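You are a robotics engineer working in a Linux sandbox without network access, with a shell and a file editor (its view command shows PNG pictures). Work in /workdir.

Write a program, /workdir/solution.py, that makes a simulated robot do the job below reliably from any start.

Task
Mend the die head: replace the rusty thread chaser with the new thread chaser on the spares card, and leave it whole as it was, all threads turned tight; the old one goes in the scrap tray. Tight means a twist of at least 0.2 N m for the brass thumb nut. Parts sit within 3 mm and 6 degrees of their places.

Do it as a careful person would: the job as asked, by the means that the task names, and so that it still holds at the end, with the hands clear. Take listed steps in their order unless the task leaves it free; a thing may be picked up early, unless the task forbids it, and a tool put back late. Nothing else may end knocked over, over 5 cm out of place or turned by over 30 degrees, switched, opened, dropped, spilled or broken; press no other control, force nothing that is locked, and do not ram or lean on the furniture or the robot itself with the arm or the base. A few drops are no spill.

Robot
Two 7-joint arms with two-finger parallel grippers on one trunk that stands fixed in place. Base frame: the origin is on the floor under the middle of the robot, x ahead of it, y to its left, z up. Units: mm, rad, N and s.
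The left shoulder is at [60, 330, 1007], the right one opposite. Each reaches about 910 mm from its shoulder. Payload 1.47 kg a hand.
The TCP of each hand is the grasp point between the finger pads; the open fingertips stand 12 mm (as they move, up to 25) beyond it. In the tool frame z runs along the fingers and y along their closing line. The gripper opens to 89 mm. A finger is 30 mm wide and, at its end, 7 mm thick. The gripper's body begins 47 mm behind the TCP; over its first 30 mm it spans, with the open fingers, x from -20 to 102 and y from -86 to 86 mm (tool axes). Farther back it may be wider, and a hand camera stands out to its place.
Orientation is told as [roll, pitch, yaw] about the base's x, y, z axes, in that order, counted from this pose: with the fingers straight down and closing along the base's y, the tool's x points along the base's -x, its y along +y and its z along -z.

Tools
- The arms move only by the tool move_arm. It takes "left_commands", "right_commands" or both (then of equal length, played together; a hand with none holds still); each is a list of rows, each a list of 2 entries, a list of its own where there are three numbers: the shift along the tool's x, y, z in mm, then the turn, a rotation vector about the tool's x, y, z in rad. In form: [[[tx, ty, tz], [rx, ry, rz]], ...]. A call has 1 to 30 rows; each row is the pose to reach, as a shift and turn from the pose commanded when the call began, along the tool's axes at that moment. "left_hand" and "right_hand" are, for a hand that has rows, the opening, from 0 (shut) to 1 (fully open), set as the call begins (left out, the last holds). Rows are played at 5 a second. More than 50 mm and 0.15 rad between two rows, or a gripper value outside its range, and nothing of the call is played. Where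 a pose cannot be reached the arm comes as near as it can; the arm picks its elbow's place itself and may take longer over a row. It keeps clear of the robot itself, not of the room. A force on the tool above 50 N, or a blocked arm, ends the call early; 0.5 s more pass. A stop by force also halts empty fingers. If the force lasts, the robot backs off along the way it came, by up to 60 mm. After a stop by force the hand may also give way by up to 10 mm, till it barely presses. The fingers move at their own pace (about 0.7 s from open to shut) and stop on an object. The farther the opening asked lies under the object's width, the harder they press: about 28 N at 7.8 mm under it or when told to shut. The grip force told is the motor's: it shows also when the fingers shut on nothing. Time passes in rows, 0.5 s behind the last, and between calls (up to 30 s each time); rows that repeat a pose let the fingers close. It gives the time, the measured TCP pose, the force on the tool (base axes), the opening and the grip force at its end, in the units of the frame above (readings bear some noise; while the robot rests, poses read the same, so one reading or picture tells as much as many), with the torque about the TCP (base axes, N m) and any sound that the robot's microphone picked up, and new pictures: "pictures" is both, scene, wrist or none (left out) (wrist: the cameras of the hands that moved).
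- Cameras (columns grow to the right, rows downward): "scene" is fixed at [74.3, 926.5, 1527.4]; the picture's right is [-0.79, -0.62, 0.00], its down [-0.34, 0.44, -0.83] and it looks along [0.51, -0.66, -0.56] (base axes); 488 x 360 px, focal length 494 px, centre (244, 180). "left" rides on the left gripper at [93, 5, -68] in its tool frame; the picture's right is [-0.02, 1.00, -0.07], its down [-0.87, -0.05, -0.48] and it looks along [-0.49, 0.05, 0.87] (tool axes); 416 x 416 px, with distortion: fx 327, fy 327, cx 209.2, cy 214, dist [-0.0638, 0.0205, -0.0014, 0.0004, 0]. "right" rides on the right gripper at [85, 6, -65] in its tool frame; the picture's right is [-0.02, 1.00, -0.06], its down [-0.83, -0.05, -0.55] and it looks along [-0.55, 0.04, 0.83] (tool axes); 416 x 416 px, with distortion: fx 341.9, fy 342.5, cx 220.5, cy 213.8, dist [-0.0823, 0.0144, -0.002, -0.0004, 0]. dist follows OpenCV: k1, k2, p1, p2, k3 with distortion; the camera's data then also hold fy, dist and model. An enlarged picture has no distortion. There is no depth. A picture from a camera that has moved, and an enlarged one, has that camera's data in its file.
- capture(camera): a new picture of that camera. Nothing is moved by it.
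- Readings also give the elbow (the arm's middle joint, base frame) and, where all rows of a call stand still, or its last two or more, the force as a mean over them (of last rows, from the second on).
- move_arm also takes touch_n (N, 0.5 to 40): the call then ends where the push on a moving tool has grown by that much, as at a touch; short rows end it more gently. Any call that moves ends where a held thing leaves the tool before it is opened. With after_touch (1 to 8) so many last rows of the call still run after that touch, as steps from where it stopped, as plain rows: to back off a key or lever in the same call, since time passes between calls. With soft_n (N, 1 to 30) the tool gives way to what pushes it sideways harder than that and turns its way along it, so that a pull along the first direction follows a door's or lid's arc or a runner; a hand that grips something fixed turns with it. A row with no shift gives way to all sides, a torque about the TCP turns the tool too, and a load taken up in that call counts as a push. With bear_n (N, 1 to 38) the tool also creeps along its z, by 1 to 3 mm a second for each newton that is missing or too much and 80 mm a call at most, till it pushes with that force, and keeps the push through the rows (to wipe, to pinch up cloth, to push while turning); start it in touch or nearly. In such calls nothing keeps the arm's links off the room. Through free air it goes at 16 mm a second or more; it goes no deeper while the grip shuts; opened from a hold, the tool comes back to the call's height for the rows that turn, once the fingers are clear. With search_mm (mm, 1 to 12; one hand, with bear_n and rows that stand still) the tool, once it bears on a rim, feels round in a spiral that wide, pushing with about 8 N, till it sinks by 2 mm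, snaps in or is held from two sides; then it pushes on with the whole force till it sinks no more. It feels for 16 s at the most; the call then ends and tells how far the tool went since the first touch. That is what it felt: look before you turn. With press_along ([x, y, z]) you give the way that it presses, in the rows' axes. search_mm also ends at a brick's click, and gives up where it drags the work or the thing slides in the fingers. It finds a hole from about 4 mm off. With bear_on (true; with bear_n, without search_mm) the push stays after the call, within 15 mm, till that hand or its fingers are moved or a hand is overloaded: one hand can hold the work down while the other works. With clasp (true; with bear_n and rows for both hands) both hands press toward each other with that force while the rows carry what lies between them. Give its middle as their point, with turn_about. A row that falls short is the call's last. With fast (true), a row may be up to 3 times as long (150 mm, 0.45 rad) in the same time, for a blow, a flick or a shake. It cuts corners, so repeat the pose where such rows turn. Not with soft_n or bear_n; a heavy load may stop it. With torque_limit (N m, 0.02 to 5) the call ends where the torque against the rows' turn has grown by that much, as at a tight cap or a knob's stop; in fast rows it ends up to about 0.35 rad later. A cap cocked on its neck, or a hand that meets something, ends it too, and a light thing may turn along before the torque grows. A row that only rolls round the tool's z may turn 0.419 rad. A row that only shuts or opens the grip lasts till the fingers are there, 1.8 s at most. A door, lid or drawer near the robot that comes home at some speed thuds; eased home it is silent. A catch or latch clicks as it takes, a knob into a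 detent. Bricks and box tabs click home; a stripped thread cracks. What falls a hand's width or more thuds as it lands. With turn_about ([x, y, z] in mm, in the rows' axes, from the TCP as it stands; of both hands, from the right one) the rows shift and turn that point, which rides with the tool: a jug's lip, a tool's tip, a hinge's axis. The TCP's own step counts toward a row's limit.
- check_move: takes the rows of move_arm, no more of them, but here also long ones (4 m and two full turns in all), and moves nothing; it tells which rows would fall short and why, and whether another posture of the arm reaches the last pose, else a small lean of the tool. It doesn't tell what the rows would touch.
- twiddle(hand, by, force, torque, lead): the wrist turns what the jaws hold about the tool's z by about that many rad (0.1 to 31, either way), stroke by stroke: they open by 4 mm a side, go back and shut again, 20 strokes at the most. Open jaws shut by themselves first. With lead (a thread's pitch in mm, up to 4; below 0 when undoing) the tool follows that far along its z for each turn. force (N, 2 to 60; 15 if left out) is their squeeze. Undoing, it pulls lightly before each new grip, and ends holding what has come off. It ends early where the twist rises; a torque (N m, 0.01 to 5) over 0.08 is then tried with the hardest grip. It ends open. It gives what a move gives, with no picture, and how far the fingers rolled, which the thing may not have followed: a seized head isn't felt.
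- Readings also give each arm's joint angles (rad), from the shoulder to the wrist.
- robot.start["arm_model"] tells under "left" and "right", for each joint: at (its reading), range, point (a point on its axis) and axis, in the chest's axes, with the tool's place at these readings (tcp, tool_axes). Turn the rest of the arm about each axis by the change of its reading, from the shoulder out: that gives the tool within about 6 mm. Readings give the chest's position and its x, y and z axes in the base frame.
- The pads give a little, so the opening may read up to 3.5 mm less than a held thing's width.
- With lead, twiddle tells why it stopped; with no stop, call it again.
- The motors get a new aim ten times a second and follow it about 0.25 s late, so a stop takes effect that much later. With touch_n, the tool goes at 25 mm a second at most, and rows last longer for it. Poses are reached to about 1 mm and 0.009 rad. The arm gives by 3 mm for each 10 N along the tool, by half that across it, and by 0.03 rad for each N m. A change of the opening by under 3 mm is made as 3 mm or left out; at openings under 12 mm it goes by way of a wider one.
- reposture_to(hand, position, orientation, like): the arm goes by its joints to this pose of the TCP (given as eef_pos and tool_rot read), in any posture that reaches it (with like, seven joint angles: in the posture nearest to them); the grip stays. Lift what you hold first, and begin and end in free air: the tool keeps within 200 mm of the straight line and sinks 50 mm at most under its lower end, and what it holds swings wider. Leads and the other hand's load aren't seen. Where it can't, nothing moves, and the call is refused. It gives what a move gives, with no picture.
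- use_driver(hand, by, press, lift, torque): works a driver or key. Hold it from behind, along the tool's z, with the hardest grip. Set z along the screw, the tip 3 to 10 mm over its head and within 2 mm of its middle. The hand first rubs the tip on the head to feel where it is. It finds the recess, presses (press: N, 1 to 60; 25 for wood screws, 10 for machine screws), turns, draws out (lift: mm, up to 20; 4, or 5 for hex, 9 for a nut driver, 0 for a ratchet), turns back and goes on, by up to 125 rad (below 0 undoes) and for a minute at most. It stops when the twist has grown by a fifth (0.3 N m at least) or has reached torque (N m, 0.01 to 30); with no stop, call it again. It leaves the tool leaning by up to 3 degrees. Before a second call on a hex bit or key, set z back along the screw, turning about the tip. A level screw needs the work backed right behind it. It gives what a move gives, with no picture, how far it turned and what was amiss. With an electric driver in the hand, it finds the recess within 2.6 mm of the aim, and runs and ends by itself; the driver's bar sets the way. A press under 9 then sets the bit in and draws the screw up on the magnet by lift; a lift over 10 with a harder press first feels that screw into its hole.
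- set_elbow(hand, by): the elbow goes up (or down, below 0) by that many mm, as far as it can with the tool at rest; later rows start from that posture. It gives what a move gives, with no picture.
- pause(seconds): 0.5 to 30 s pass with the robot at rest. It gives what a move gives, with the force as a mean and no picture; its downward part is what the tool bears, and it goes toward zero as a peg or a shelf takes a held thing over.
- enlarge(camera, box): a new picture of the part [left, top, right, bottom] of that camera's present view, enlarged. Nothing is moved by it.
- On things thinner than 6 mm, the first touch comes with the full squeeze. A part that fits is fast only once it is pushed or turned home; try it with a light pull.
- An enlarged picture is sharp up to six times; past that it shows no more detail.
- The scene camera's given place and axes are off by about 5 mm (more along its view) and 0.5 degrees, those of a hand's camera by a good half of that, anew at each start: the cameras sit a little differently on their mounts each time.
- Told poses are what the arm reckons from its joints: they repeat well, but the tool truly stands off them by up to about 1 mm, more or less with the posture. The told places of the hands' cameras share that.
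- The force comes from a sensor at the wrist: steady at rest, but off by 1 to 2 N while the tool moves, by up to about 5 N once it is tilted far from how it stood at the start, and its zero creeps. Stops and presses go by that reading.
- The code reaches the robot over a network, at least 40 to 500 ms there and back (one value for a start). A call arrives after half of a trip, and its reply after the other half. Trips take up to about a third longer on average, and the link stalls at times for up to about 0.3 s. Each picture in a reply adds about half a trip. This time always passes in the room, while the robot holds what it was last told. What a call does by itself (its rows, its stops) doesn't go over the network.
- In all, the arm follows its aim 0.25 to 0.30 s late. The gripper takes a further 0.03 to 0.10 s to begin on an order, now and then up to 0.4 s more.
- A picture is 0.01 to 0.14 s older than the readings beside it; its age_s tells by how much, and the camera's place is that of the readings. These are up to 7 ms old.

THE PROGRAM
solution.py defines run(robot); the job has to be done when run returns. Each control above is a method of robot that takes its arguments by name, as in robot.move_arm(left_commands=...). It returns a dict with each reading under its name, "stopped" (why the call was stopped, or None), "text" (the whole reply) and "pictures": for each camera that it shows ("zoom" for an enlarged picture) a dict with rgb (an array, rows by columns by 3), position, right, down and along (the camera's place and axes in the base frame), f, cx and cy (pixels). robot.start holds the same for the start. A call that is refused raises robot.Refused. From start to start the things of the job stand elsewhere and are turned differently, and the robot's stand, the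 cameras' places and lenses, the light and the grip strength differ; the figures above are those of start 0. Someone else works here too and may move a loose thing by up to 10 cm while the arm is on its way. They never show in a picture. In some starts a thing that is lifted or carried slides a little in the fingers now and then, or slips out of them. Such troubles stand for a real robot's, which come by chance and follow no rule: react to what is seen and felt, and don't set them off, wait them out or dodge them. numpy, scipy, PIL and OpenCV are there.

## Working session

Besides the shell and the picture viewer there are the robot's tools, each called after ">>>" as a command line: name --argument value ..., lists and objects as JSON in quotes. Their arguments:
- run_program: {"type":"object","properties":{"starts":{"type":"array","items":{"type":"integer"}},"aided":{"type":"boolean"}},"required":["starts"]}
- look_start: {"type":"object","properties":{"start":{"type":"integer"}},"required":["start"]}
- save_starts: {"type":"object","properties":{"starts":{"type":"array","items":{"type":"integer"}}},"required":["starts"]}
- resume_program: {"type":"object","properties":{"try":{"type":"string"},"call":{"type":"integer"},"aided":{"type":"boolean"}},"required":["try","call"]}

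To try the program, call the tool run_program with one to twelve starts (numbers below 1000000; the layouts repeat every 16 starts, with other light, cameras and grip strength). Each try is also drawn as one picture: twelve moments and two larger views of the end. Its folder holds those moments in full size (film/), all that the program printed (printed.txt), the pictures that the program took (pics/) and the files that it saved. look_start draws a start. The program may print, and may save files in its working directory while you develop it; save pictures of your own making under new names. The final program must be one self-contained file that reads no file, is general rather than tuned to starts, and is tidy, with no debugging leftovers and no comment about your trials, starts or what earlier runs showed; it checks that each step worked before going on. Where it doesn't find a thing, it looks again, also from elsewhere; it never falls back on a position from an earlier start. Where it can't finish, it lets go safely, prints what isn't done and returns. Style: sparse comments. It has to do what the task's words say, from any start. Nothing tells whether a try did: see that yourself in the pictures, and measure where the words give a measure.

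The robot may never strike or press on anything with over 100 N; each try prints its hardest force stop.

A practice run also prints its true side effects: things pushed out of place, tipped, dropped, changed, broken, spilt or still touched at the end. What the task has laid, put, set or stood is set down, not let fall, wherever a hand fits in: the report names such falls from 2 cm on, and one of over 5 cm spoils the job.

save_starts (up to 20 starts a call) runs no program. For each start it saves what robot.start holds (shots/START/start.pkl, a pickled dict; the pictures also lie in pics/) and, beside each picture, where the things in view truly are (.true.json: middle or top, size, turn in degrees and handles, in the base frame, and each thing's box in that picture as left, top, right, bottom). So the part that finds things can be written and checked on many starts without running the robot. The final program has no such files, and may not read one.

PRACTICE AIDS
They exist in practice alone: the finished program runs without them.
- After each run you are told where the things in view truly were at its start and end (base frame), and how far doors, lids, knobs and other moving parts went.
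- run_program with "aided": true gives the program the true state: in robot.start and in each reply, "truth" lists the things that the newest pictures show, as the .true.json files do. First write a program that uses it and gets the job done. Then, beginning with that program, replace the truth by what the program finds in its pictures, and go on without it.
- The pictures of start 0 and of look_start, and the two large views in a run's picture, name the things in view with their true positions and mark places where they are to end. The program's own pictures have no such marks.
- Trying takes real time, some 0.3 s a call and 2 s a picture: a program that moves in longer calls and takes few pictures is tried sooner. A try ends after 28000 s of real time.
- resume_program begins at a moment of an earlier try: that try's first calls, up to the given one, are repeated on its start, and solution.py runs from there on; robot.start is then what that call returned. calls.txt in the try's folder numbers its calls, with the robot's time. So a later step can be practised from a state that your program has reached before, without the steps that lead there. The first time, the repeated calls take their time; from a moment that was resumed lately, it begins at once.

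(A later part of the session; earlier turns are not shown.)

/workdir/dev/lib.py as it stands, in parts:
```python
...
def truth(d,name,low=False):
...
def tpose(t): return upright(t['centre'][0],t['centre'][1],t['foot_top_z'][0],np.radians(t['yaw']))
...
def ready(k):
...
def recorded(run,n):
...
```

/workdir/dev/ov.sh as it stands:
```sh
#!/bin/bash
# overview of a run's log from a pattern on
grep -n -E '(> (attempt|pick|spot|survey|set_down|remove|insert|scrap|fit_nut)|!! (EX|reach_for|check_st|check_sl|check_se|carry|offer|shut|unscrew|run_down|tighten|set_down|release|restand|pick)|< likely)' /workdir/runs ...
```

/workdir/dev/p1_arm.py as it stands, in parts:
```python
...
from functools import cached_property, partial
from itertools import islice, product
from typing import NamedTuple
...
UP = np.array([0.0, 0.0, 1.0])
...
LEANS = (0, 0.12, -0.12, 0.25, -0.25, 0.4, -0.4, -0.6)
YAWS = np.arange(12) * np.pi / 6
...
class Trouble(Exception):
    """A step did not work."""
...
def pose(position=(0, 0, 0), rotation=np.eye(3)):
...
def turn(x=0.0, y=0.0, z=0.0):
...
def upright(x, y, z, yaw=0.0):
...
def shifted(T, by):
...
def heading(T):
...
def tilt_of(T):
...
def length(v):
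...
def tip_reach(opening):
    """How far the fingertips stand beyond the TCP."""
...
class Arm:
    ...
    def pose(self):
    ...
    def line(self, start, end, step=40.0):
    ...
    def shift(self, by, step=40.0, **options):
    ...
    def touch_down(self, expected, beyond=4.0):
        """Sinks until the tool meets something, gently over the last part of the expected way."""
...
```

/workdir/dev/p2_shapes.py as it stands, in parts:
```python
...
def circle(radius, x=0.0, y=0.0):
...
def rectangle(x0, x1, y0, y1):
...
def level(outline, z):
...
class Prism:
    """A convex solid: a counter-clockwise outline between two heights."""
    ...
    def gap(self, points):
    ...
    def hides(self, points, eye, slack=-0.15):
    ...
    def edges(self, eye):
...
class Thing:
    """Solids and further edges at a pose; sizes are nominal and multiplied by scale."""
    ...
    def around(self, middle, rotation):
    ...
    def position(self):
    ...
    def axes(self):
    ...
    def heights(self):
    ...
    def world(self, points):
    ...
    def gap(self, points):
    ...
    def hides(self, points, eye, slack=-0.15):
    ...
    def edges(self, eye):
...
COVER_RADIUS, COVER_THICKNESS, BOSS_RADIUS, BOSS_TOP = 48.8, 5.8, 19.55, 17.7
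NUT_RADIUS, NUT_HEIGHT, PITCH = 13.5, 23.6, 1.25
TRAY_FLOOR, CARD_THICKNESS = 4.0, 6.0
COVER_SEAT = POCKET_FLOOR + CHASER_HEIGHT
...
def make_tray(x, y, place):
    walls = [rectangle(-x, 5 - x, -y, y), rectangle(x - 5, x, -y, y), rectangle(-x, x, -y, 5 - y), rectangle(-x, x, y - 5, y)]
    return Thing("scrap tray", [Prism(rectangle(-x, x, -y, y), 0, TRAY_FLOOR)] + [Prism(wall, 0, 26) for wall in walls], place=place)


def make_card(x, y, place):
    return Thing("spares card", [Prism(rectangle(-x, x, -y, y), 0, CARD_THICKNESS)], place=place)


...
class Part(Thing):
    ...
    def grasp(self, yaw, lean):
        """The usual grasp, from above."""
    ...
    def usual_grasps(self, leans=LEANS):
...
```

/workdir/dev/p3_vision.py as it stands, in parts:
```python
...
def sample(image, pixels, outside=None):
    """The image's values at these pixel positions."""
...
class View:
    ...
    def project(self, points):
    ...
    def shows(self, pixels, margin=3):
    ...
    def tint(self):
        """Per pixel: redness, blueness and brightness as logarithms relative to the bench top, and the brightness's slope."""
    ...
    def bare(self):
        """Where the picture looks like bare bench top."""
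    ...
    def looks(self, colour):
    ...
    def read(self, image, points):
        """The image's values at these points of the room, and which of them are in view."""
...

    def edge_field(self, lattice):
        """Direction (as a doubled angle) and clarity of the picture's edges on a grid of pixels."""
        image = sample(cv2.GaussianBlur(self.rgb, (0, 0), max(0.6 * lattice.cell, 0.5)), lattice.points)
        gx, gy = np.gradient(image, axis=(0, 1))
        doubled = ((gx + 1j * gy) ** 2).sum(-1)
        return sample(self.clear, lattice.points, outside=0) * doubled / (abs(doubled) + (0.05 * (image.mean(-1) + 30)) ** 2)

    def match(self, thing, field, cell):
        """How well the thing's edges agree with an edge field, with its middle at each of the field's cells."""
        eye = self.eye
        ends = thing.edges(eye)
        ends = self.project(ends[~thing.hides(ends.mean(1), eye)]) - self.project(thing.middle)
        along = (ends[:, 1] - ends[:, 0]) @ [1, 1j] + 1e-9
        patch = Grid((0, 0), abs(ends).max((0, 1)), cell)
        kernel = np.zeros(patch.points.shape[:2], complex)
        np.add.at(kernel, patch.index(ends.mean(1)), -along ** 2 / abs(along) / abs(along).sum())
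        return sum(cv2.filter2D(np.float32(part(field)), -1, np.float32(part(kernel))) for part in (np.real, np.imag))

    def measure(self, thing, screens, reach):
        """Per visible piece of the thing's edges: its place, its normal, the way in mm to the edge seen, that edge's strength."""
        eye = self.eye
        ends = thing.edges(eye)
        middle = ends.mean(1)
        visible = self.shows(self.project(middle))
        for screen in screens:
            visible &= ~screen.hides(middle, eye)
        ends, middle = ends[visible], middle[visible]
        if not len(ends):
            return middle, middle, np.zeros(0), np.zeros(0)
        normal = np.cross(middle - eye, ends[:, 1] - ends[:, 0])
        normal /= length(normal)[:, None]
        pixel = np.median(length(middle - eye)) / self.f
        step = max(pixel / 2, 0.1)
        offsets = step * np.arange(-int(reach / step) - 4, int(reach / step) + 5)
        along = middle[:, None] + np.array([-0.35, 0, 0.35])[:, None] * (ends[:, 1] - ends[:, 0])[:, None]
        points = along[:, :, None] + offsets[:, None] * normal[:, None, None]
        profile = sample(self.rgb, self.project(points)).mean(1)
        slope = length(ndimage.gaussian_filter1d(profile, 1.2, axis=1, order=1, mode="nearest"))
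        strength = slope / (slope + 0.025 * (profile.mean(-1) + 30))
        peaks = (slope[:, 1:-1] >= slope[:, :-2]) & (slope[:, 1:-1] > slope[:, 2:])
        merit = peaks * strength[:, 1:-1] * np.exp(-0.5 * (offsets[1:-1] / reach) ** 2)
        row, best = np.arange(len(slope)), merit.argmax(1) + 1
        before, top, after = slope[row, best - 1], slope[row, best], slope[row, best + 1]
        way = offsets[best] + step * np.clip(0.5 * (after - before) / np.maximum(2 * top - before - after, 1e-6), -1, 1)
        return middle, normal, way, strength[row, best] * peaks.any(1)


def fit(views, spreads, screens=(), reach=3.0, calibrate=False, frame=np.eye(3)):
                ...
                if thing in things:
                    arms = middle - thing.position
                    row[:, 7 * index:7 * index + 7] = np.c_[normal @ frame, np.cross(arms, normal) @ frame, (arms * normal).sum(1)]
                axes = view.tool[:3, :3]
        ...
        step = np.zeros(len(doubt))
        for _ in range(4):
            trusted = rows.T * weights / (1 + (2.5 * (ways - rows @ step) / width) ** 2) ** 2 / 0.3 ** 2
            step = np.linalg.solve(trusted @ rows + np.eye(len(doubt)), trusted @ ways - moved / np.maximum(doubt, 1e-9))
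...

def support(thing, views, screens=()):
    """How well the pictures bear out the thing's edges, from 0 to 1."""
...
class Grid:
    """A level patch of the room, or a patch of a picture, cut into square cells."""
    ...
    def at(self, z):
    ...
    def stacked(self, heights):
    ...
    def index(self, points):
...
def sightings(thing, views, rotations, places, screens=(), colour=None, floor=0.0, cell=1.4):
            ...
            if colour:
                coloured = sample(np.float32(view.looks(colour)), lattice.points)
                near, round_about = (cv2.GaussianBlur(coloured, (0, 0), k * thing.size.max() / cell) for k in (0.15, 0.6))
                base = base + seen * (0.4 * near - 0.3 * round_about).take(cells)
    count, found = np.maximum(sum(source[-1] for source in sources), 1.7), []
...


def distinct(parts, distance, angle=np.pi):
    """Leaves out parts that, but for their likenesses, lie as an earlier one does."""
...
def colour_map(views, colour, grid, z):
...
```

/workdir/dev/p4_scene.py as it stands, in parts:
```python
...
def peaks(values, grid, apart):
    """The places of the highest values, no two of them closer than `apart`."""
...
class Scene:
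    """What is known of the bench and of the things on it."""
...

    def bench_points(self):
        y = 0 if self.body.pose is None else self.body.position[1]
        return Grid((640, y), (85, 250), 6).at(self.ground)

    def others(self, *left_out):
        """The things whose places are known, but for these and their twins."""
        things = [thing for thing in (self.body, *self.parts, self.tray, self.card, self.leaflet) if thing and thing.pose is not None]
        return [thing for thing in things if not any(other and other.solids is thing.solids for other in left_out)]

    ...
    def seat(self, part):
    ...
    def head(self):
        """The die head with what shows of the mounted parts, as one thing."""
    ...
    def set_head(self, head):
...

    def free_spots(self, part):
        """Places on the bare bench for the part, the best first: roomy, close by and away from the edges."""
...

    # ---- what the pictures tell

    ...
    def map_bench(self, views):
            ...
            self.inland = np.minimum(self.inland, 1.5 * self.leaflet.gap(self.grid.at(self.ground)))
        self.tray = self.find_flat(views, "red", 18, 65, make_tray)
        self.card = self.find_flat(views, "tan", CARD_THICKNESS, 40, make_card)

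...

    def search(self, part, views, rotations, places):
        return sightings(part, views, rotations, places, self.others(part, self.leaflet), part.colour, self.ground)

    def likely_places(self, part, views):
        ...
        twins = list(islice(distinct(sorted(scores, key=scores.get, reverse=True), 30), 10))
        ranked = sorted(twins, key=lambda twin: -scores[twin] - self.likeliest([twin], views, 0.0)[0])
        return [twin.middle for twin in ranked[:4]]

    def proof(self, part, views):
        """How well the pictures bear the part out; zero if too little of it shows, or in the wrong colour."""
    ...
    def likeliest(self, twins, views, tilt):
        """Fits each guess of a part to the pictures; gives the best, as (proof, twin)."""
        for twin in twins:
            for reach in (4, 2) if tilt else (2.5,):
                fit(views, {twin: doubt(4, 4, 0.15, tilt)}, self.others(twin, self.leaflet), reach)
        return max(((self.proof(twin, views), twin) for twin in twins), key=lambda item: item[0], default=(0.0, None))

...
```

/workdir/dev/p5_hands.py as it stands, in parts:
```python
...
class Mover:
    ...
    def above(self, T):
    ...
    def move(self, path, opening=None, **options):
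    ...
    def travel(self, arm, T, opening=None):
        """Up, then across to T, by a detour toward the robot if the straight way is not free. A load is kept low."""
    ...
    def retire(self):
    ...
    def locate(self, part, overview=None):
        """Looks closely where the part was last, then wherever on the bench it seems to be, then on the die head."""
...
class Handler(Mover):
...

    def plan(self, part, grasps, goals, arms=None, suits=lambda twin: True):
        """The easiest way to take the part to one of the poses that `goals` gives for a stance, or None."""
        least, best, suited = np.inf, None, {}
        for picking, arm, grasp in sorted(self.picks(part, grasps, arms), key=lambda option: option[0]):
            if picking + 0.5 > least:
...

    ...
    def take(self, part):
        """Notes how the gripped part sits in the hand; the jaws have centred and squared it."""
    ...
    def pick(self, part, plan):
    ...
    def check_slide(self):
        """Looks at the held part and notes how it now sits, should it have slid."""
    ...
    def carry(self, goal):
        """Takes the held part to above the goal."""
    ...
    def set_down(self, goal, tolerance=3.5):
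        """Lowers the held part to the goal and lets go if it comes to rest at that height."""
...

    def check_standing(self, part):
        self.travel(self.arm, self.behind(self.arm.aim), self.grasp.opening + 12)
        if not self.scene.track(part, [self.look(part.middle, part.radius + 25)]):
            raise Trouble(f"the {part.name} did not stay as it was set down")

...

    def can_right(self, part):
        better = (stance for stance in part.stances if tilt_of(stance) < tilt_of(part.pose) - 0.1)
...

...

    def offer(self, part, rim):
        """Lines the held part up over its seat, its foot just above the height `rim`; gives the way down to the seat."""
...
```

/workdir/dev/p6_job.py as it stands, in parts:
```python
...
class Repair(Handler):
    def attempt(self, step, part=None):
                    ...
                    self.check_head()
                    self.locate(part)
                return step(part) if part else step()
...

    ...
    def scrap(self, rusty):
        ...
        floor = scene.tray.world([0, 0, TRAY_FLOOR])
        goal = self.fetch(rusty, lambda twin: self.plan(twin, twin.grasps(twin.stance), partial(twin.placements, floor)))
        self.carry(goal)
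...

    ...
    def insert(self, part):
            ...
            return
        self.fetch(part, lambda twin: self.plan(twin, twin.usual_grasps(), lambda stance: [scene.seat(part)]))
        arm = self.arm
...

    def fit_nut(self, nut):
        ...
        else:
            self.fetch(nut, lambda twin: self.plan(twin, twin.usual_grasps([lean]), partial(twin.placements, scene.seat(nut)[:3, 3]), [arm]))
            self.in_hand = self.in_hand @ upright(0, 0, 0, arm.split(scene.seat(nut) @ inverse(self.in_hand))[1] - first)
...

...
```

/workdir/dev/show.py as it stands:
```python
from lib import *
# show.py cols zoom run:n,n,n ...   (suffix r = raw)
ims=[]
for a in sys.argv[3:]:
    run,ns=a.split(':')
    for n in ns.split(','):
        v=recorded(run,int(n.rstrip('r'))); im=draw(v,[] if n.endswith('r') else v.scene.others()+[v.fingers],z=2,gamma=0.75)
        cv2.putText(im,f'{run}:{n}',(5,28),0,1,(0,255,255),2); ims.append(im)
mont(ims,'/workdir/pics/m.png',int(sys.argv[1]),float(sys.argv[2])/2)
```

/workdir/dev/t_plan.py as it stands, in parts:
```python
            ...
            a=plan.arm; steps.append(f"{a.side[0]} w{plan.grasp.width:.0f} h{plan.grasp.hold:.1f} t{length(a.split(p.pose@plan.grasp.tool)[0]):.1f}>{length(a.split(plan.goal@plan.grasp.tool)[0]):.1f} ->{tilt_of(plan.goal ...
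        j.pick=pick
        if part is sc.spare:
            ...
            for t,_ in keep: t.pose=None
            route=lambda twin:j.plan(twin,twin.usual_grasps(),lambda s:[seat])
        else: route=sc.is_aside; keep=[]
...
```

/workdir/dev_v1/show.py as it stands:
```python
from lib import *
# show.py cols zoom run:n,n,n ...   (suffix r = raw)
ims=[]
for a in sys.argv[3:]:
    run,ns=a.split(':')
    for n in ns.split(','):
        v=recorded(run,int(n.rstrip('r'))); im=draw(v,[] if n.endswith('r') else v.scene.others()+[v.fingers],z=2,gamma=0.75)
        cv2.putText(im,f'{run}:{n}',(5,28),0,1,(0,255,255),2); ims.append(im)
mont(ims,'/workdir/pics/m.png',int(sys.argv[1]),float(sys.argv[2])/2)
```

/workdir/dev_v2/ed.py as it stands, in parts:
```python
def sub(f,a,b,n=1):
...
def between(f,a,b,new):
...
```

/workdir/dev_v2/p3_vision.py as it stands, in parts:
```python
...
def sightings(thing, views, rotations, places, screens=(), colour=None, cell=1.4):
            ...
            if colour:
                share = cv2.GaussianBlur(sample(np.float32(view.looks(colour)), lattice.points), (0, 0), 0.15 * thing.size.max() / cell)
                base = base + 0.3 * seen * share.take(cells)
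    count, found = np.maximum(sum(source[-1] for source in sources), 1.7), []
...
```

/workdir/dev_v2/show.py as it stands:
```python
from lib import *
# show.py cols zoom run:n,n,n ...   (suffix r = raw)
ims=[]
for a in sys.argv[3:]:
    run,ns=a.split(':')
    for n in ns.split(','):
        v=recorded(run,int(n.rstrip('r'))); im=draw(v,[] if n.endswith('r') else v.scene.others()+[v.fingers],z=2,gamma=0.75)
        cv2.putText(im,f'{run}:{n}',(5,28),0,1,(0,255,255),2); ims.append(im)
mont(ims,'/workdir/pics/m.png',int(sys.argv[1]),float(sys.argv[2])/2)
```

```bash
cd /workdir/dev; ./ov.sh 024_start11 150; awk '/support new/ && $NF>0.6' ../runs/024_start11/log.txt | sed -E 's/^ +//' | head -20; ./ov.sh 024_start12 170 | sed -n '5,200p' | grep -v -E 'set_down|attempt|carry|offer' | head -24;  ./ov.sh 024_start15 170 | grep -v -E 'set_down|attempt|carry|offer' | tail -18; grep -n -B3 -m1 'scrap tray is not' ../runs/024_start13/log.txt | cut -c1-160
```

```text
1: > attempt 
22: > survey
63: < likely_places ([708.36 -27.56 749.55],[690.43  68.23 743.34],[573.77 240.63 747.15],[627.79  55.68 742.44]) cpu 18.9
64: > spot new ch [708.36 -27.56 749.55] (0.00,1.10,2.20)
112: > spot new ch [690.43  68.23 743.34] (0.00,1.10,2.20)
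164: > spot new ch [573.77 240.63 747.15] (0.00,1.10,2.20)
200: > spot new ch [627.79  55.68 742.44] (0.00,1.10,2.20)
241: > survey
268: < likely_places ([707.78 -28.09 753.76],[688.19  70.94 752.31],[634.26  57.08 741.31],[573.98 240.11 745.42]) cpu 17.1
269: > spot new ch [707.78 -28.09 753.76] (2.60,1.60,0.50)
305: > spot new ch [688.19  70.94 752.31] (2.60,1.60,0.50)
360: > spot new ch [634.26  57.08 741.31] (2.60,1.60,0.50)
403: > spot new ch [573.98 240.11 745.42] (2.60,1.60,0.50)
support new thread chaser@[698.3 -30.0 747.2 y13.9 t90.0] s0.969 (v4,v5,v6,v7,v8) 0.62
support new thread chaser@[697.7 -30.7 751.4 y14.4 t90.0] s0.969 (v25,v26,v27,v28,v29) 0.64
108: > spot new ch [633.65 -88.09 739.8 ] (0.00,1.10,2.20)
147: > remove nut@[681.0 56.8 780.8 y56.2 t0.0]
244: !! EXERCISE nut [46. 87. 39.]
269: > spot nut@[706.3 113.0 766.6 y159.3 t0.2] [706.38 112.99 777.84] (0.00,1.10,2.20)
281: > survey
305: < likely_places ([627.21 107.21 747.97],[ 879.78 -152.4   737.83],[ 592.08 -134.48  742.2 ],[ 587.44 -177.68  740.95]) cpu 23.0
306: > spot nut@[706.3 113.0 766.6 y159.3 t0.2] [627.21 107.21 747.97] (0.00,1.10,2.20)
333: > remove nut@[637.2 108.1 752.2 y4.7 t180.0]
337: > pick nut@[637.2 108.1 752.2 y4.7 t180.0] (left,G[-0.0 -10.5 -16.2 y-90.0 t0.0]w14.9h2.2,[710.0 122.0 752.0 y-55.3 t180.0])
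377: > pick nut@[708.3 120.2 751.6 y-55.1 t180.0] (left,G[9.1 -5.2 -12.2 y-30.0 t0.0]w14.9h3.5,[710.0 122.0 752.0 y4.9 t180.0])
386: !! reach_for ('the nut is no longer under the hand')
387: !! pick ('the nut is no longer under the hand')
388: !! restand ('the nut is no longer under the hand')
410: > spot nut@[708.0 119.9 751.7 y-55.3 t180.0] [708.   119.91 740.41] (0.00,1.10,2.20)
453: > remove nut@[756.7 87.8 752.2 y-25.7 t180.0]
457: > pick nut@[756.7 87.8 752.2 y-25.7 t180.0] (left,G[12.7 -0.0 -12.5 y-0.0 t27.0]w14.9h3.1,[629.2 301.2 742.3 y157.7 t90.0])
497: > pick nut@[628.8 300.3 743.8 y158.0 t90.0] (left,G[18.4 0.0 25.4 y-0.0 t117.0]w25.8h4.0,[630.0 290.0 729.4 y98.0 t0.0])
538: > remove nut@[639.5 -5.2 782.5 y-123.8 t0.0]
628: !! EXERCISE nut [30. 62. 70.]
653: > spot nut@[691.0 87.0 799.2 y159.9 t0.0] [691.02  86.97 810.52] (0.00,1.10,2.20)
665: > survey
691: < likely_places ([565.5  128.11 742.12],[623.09 285.76 742.22],[ 879.43 -152.09  738.1 ],[ 589.92 -133.37  739.98]) cpu 22.5
692: > spot nut@[691.0 87.0 799.2 y159.9 t0.0] [565.5  128.11 742.12] (0.00,1.10,2.20)
722: > remove nut@[576.7 125.4 736.7 y165.5 t67.6]
1166: > fit_nut nut@[619.7 242.0 732.3 y10.2 t0.0]
1170: > pick nut@[619.7 242.0 732.3 y10.2 t0.0] (left,G[0.0 0.0 38.8 y-0.0 t180.0]w25.4h6.0,[642.6 167.1 781.7 y70.2 t0.0])
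1313: > fit_nut nut@[668.5 229.9 732.1 y160.9 t0.0]
1317: > pick nut@[668.5 229.9 732.1 y160.9 t0.0] (left,G[0.0 0.0 38.8 y-150.0 t180.0]w25.4h6.0,[608.4 102.3 781.5 y-139.1 t0.0])
1338: !! EXERCISE nut [23. 53. 84.]
1363: > spot nut@[648.4 187.4 815.6 y162.0 t0.6] [648.4  187.36 826.65] (0.00,1.10,2.20)
1381: > survey
1404: < likely_places ([631.4  256.62 743.04],[625.6  -95.68 745.5 ],[667.6  -57.06 740.89],[608.79  94.44 743.57]) cpu 19.0
1405: > spot nut@[648.4 187.4 815.6 y162.0 t0.6] [631.4  256.62 743.04] (0.00,1.10,2.20)
1430: > fit_nut nut@[631.7 256.2 753.4 y-70.2 t180.0]
1435: > pick nut@[631.7 256.2 753.4 y-70.2 t180.0] (left,G[-0.0 -10.5 -12.3 y-90.0 t0.0]w14.7h3.5,[630.0 234.0 754.1 y-70.2 t180.0])
1474: > pick nut@[629.7 234.1 754.1 y-70.0 t180.0] (left,G[0.0 10.5 -12.3 y-90.0 t0.0]w14.7h3.5,[630.0 234.0 754.1 y-40.0 t180.0])
1514: > pick nut@[630.1 234.2 754.3 y-40.5 t180.0] (left,G[-5.3 9.1 -12.3 y-60.0 t0.0]w14.7h3.5,[630.0 234.0 754.1 y19.5 t180.0])
1554: > pick nut@[630.3 233.8 754.4 y19.6 t180.0] (left,G[19.0 -0.0 -7.7 y-0.0 t36.0]w14.7h2.4,[587.6 246.3 744.6 y-97.0 t90.0])
1614: > spot nut@[587.9 246.5 743.7 y-97.0 t90.0] [598.31 250.21 743.7 ] (0.00,1.10,2.20)
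1640: > fit_nut nut@[589.6 247.0 744.3 y19.6 t90.0]
1645: > pick nut@[589.6 247.0 744.3 y19.6 t90.0] (left,G[-17.7 0.0 26.5 y-180.0 t117.0]w25.4h4.0,[610.0 240.0 731.8 y-10.4 t0.0])
1683: > pick nut@[610.1 239.9 732.8 y-10.3 t0.0] (left,G[0.0 0.0 38.8 y30.0 t180.0]w25.4h6.0,[608.4 102.3 781.6 y-10.3 t0.0])
408-       450 r 2 [727.9 -77.8 851.9 y-125.1 t157.4] e [-0.3  0.1  0.2] F [ 0.3 -0.9 -0.8] M 0.04 w 11.1 j [-0.3  1.   0.9]   
409-       454 r 19 [686.5 162.5 813.1 y-124.2 t157.1] e [-0.3 -0.5  0.7] F [-0.3 -0.9 -1. ] M 0.03 w 11.1 j [0.3 1.3 0.8]   
410-     look 36
411:     !! scrap Trouble('the scrap tray is not where it was')
```

```bash
cd /workdir/dev; export OMP_NUM_THREADS=1; sed -n '692,722p' ../runs/024_start12/log.txt | grep 'look [0-9]' | tr -s ' ' | tr '\n' ' '; python3 show.py 4 0.75 024_start11:5r,6r,8r,9r 024_start13:36r 024_start12:$(sed -n '692,722p' ../runs/024_start12/log.txt | grep 'look [0-9]' | awk '{printf "%s%s", s, $2; s=","}')
cat > t_a.py <<'E'
from lib import *
run='024_start11'
V=[recorded(run,n) for n in range(25,31)]; sc=V[-1].scene; sc.leaflet=None; sc.map_bench(V)
p=sc.spare.at(upright(592,-46,sc.ground,np.radians(-64))@pose((2.4,0,0)))
for v in V: print(v.n,v.read(v.tint,p.world([[0,0,21],[0,5.5,10],[0,-5.5,10]]))[0][:,:3].ravel(), round(support(p,[v],sc.others(sc.leaflet)),2))
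print(sc.proof(p,V))
poses=(p.around(np.zeros(3), turn(z=yaw) @ stance) for stance in p.stances for yaw in np.arange(24) * np.pi / 12)
rotations=[twin.axes for twin in distinct(poses, 1, 0.1)]
for c in (p.middle,[708,-28],[688,70],[574,240]):
    places=Grid(c,30,1.4).stacked(sc.ground+np.arange(6,19,2.5))
    for s,t in sc.search(p,V,rotations,places)[:2]: print(round(s,2),t.middle,round(tilt_of(t.pose),1),round(np.degrees(heading(t.pose))),sc.likeliest([t],V,0.0)[0])
v=recorded('024_start13',36); print(v.tint[150:220:20,200], v.scene.tray.pose)
E
python3 t_a.py
```

```text
 look 75  look 76  look 77 25 [-0.    0.    0.   -0.01 -0.    0.   -0.   -0.    0.  ] 0.0
26 [-0.   -0.   -0.1   0.   -0.   -0.1  -0.   -0.   -0.08] 0.0
27 [-0.06  0.11 -0.05 -0.05  0.11 -0.02 -0.03  0.01 -0.37] 0.78
28 [-0.06  0.1  -0.06 -0.06  0.11 -0.03 -0.03 -0.   -0.39] 0.66
29 [-0.06  0.11  0.4  -0.06  0.11  0.41 -0.03  0.01 -0.42] 0.69
30 [-0.12  0.16  0.4  -0.12  0.15  0.39 -0.04  0.05 -0.2 ] 0.66
0.7046578454009217
0.52 [592.   -47.4  741.59] 0.0 120 0.0
0.42 [590.6  -48.8  741.59] 0.0 105 0.6048239774725029
0.45 [709.4  -28.   751.59] 1.6 30 0.5524970093703522
0.43 [684.2  -37.8  751.59] 1.6 0 0.5793402522865245
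0.45 [689.4   70.   749.09] 1.6 15 0.5664112281194381
0.43 [689.4   70.   749.09] 1.6 0 0.48934541886322414
0.5 [572.6  228.8  741.59] 0.0 75 0.407142707751008
0.41 [575.4  227.4  741.59] 0.0 90 0.0
[[-0.8   0.55  1.    0.01]
 [ 0.1  -0.32 -0.01  0.04]
 [-0.23  0.44  0.44  0.02]
 [-0.3   0.54  0.58  0.  ]] [[  0.11  -0.99   0.   686.84]
 [  0.99   0.11   0.   163.08]
 [  0.     0.     1.   741.94]
 [  0.     0.     0.     1.  ]]
```

View /workdir/pics/m.png

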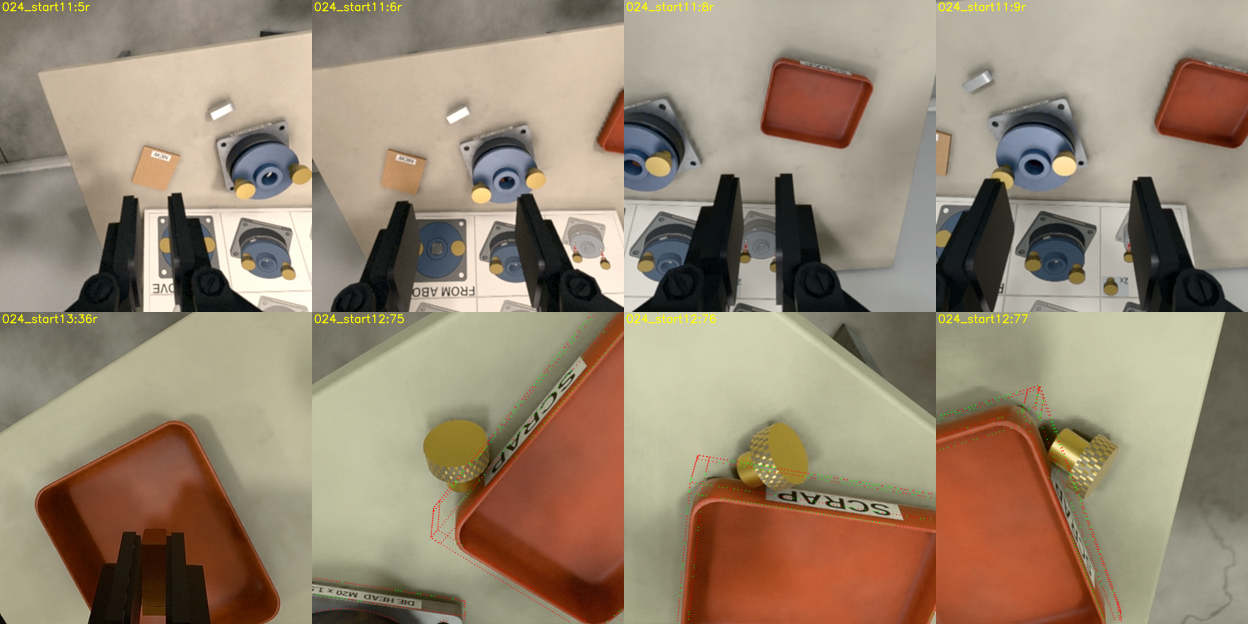

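```bash
cd /workdir/dev; export OMP_NUM_THREADS=1; cat > e1.py <<'E'
from ed import *
between('p4_scene.py','    def bench_points','    def others','''    def bench_points(self):
        """Points that lie on the bare bench top, or mostly so while it is not yet mapped."""
        if self.bare.any():
            return level(self.grid.points[::3, ::3][self.bare[::3, ::3]], self.ground)
        return Grid((640, 0 if self.body.pose is None else self.body.position[1]), (85, 250), 6).at(self.ground)

''')
sub('p3_vision.py','''                coloured = sample(np.float32(view.looks(colour)), lattice.points)
                near, round_about = (cv2.GaussianBlur(coloured, (0, 0), k * thing.size.max() / cell) for k in (0.15, 0.6))
                base = base + seen * (0.4 * near - 0.3 * round_about).take(cells)''','''                share = cv2.GaussianBlur(sample(np.float32(view.looks(colour)), lattice.points), (0, 0), 0.15 * thing.size.max() / cell)
                base = base + 0.3 * seen * share.take(cells)''')
between('p3_vision.py','    def edge_field','    def match','''    def edge_field(self, lattice, known):
        """Direction (as a doubled angle) and clarity of the picture's edges on a grid of pixels; those of known things count less."""
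        image = sample(cv2.GaussianBlur(self.rgb, (0, 0), max(0.6 * lattice.cell, 0.5)), lattice.points)
        gx, gy = np.gradient(image, axis=(0, 1))
        doubled, explained = ((gx + 1j * gy) ** 2).sum(-1), np.zeros(image.shape[:2], np.float32)
        for thing in known:
            explained[lattice.index(self.project(self.visible_edges(thing, known).mean(1)))] = 0.7
        weight = sample(self.clear, lattice.points, outside=0) * (1 - cv2.dilate(explained, np.ones((3, 3))))
        return weight * doubled / (abs(doubled) + (0.05 * (image.mean(-1) + 30)) ** 2)

    def visible_edges(self, thing, screens):
        eye = self.eye
        ends = thing.edges(eye)
        ends = ends[self.shows(self.project(ends.mean(1)))]
        for screen in screens:
            ends = ends[~screen.hides(ends.mean(1), eye)]
        return ends

''')
between('p3_vision.py','''        eye = self.eye
        ends = thing.edges(eye)
        middle = ends.mean(1)''','        if not len(ends):','''        eye, ends = self.eye, self.visible_edges(thing, screens)
        middle = ends.mean(1)
''')
sub('p4_scene.py','''        ranked = sorted(twins, key=lambda twin: -scores[twin] - self.likeliest([twin], views, 0.0)[0])
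        return [twin.middle for twin in ranked[:4]]''','''        for twin in twins:
            scores[twin] += max(self.likeliest([twin], views, 0.0)[0], 0.8 * support(twin, views, self.others(part, self.leaflet)))
        return [twin.middle for twin in sorted(twins, key=scores.get, reverse=True)[:5]]''')
between('p4_scene.py','        self.tray = self.find_flat','    def search','''        self.tray = self.find_flat(views, "red", TRAY_HEIGHT, 65, make_tray)
        self.card = self.find_flat(views, "tan", CARD_THICKNESS, 40, make_card)

    def find_flat(self, views, colour, height, least, make):
        """The oblong thing of this height that makes the largest patch of this colour, if it is at least so wide."""
        maps = [colour_map(views, colour, self.grid, self.ground + z) for z in (1, height)]
        region = np.all([ndimage.binary_fill_holes(ndimage.binary_closing(shares > 0.55, iterations=3)) for shares in maps], 0)
        patches, count = ndimage.label(ndimage.binary_opening(region & (self.inland > 0), iterations=5))
        if not count:
            return None
        cells = self.grid.points[patches == np.bincount(patches[patches > 0]).argmax()]
        centre, (x, y), angle = cv2.minAreaRect(np.float32(cells))
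        return make(x / 2, y / 2, upright(*centre, self.ground, np.radians(angle))) if min(x, y) > least else None

''')
sub('p2_shapes.py','TRAY_FLOOR, CARD_THICKNESS = 4.0, 6.0','TRAY_FLOOR, TRAY_HEIGHT, CARD_THICKNESS = 4.0, 24.5, 6.0')
between('p2_shapes.py','    walls = [rectangle(-x, 5 - x','def make_card','''    walls = [side * rectangle(*wall) for wall in ((x - 4, x, 7 - y, y - 7), (7 - x, x - 7, y - 4, y)) for side in (-1, 1)]
    floor = Prism(rectangle(3 - x, x - 3, 3 - y, y - 3), 0, TRAY_FLOOR)
    return Thing("scrap tray", [floor] + [Prism(wall, 0, TRAY_HEIGHT) for wall in walls], place=place)


''')
# roomier spots
between('p4_scene.py','    def free_spots','    # ---- what','''    def free_spots(self, part, margin=18):
        """Places on the bare bench for the part, the best first: with this margin all round, close by and away from the edges."""
        room, points = self.room(part), self.grid.points
        if part is not self.cover and self.cover in self.mounted:
            for spot in self.free_spots(self.cover)[:1]:
                room = np.where(length(points - spot[:2]) < COVER_RADIUS + part.radius + 22, 0, room)
        way = length(points - part.position[:2]) + length(points - self.body.position[:2])
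        merit = np.minimum(room, part.radius + margin) + 0.4 * np.minimum(self.inland, 80) - 0.045 * way
        merit -= 0.08 * np.maximum(points[..., 0] - 630, 0)
        merit[(room < part.radius * part.scale - 3) | (length(points - self.body.position[:2]) > 330)] = -np.inf
        return [np.r_[spot, self.ground] for spot in islice(peaks(merit, self.grid, 35), 7)]

''')
between('p5_hands.py','    def can_right','    def offer','''    def ways_up(self, part, spots, route, least_hold, gain):
        """Plans that take the part to one of these spots, at least `gain` nearer to upright; the most upright first."""
        def suits(twin):
            return bool(route(twin)) or any(self.ways_up(twin, [np.r_[twin.middle[:2], self.scene.ground]], bool, 2, 0.1))

        for stance in part.stances:
            if tilt_of(stance) < tilt_of(part.stance) - gain:
                grasps = [grasp for grasp in part.grasps(stance) if grasp.hold > least_hold]
                picks = list(self.picks(part, grasps))
                yield from filter(None, (self.plan(part, picks, partial(part.placements, spot), suits) for spot in spots))

    def restand(self, part, route):
        """Moves the part to a free spot, as near to upright as one grasp allows, and so that it can go on from there."""
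        spots = self.scene.free_spots(part) + self.scene.free_spots(part, 70)
        plan = next(chain.from_iterable(self.ways_up(part, spots, route, hold, -0.1) for hold in (2, 0)), None)
        if not plan:
            self.drag(part)
            return self.locate(part)
        self.pick(part, plan)
        self.carry(plan.goal)
        self.check_slide()
        if not self.set_down(plan.goal):
            raise Trouble(f"something is in the way of the {part.name}")
        self.check_standing(part)

    def drag(self, part):
        """Sets the shut fingertips on a part that cannot be gripped where it lies, and draws it into the open."""
        scene, top = self.scene, np.r_[part.world(part.pinches[0].point)[:2], part.heights.max()]
        others, rims = scene.others(part), part.world(part.rims)

        def room(way):
            gaps = [min(thing.gap(rims + share * way).min() for thing in others) for share in (0.2, 1)]
            return min(*gaps, scene.inland[scene.grid.index(top + way)] - 25) + 0.2 * gaps[1]

        poses = [pose(top - axes[:, 2] * tip_reach(0), axes) for axes in starmap(hand_axes, product(YAWS, LEANS))]
        options = [(self.strain(arm, T, 0, part), arm, T) for arm, T in product(self.arms, poses)]
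        strain, arm, T = min(options, key=lambda option: option[0])
        if not np.isfinite(strain):
            raise Trouble(f"neither hand can get at the {part.name}")
        self.travel(arm, self.above(T), 0)
        self.move(arm.line(arm.aim, shifted(T, 14 * UP), 15))
        if arm.touch_down(14):
            arm.shift(max(level(circle(25), 0), key=room), 2.5, bear_n=5)
        self.move(arm.line(arm.aim, shifted(arm.aim, 20 * UP), 5))

    def fetch(self, part, route):
        """Picks the part up by the plan that `route` gives for it; as long as there is none, it is stood elsewhere."""
        for _ in range(6):
            plan = route(part)
            if plan:
                self.pick(part, plan)
                return plan.goal
            self.restand(part, route)
            self.retire()
        raise Trouble(f"no grasp takes the {part.name} to its place")

''')
sub('p1_arm.py','from itertools import islice, product','from itertools import chain, islice, product, starmap')
sub('p5_hands.py','def plan(self, part, grasps, goals, arms=None, suits=lambda twin: True):','def plan(self, part, picks, goals, suits=bool):')
sub('p5_hands.py','sorted(self.picks(part, grasps, arms), key','sorted(picks, key')
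sub('p5_hands.py','''            raise Trouble(f"the {part.name} did not stay as it was set down")''','''            self.locate(part)''')
sub('p5_hands.py','''    def check_standing(self, part):
''','''    def check_standing(self, part):
        """Looks whether the part has stayed as it was set down; if not, it is found anew."""
''')
sub('p6_job.py','self.plan(twin, twin.grasps(twin.stance), partial','self.plan(twin, self.picks(twin, twin.grasps(twin.stance)), partial')
sub('p6_job.py','self.plan(twin, twin.usual_grasps(), lambda','self.plan(twin, self.picks(twin, twin.usual_grasps()), lambda')
sub('p6_job.py','self.plan(twin, twin.usual_grasps([lean]), partial(twin.placements, scene.seat(nut)[:3, 3]), [arm]))','''self.plan(twin, self.picks(twin, twin.usual_grasps([lean]), [arm]),
                                                   partial(twin.placements, scene.seat(nut)[:3, 3])))''')
sub('p6_job.py','''        for _ in range(4):
            if scene.is_aside''','''        for _ in range(6):
            if scene.is_aside''')
sub('t_plan.py','j.plan(twin,twin.usual_grasps(),','j.plan(twin,j.picks(twin,twin.usual_grasps()),')
sub('t_plan.py','        j.pick=pick','''        def drag(p): raise Trouble
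        j.pick=pick; j.drag=drag''')
E
python3 e1.py; cat > t_a.py <<'E'
from lib import *
for k in range(16):
    d,arms,V,s=ready(k)
    sc=Scene(); b=truth(d,'die head body')[0]; h=sc.head(); h.pose=tpose(b); h.scale=s; sc.set_head(h)
    sc.map_bench([v for v in V if v.tag=='survey'])
    out=[]
    for t,n in((sc.card,'spares card'),(sc.tray,'scrap tray')):
        c=truth(d,n)[0]
        out+= [None] if t is None else [(t.position[:2]-c['centre'][:2]).round(),(np.sort(t.size[:2])-np.sort(c['size'][:2])).round(),round((np.degrees(heading(t.pose))-c['yaw']+45)%90-45)]
    print(k,*out)
E
python3 t_a.py;  (timeout 500 python3 t_find.py 0 1 2 3 4 5 6 7 > /tmp/a.txt 2>&1 &  timeout 500 python3 t_find.py 8 9 10 11 12 13 14 15 > /tmp/b.txt 2>&1; wait); cat /tmp/a.txt /tmp/b.txt | sed -E 's/True.*cand//; s/tray.*//'
```

```text
Traceback (most recent call last):
  File "/workdir/dev/t_find.py", line 6, in <module>
    t0=time.time(); sc=Scene(); ok=sc.find_head([V[i] for i in (1,2,4,5)]); t1=time.time()
                                   ~~~~~~~~~~~~^^^^^^^^^^^^^^^^^^^^^^^^^^^
  File "/workdir/dev/p4_scene.py", line 151, in find_head
    for _, head in sightings(head, views, [turn(z=yaw) for yaw in yaws], places, cell=2)[:1]:
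                   ~~~~~~~~~^^^^^^^^^^^^^^^^^^^^^^^^^^^^^^^^^^^^^^^^^^^^^^^^^^^^^^^^^^^^
  File "/workdir/dev/p3_vision.py", line 219, in sightings
    sources.append((view, view.edge_field(lattice), step, cells, np.float32(seen)))
                          ~~~~~~~~~~~~~~~^^^^^^^^^
TypeError: View.edge_field() missing 1 required positional argument: 'known'
Traceback (most recent call last):
  File "/workdir/dev/t_find.py", line 6, in <module>
    t0=time.time(); sc=Scene(); ok=sc.find_head([V[i] for i in (1,2,4,5)]); t1=time.time()
                                   ~~~~~~~~~~~~^^^^^^^^^^^^^^^^^^^^^^^^^^^
  File "/workdir/dev/p4_scene.py", line 151, in find_head
    for _, head in sightings(head, views, [turn(z=yaw) for yaw in yaws], places, cell=2)[:1]:
                   ~~~~~~~~~^^^^^^^^^^^^^^^^^^^^^^^^^^^^^^^^^^^^^^^^^^^^^^^^^^^^^^^^^^^^
  File "/workdir/dev/p3_vision.py", line 219, in sightings
    sources.append((view, view.edge_field(lattice), step, cells, np.float32(seen)))
                          ~~~~~~~~~~~~~~~^^^^^^^^^
TypeError: View.edge_field() missing 1 required positional argument: 'known'Traceback (most recent call last):
  File "/workdir/dev/t_a.py", line 5, in <module>
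    sc.map_bench([v for v in V if v.tag=='survey'])
    ~~~~~~~~~~~~^^^^^^^^^^^^^^^^^^^^^^^^^^^^^^^^^^^
  File "/workdir/dev/p4_scene.py", line 180, in map_bench
    self.leaflet = self.leaflet or self.find_leaflet()
                                   ^^^^^^^^^^^^^^^^^
AttributeError: 'Scene' object has no attribute 'find_leaflet'. Did you mean: 'find_flat'?
```

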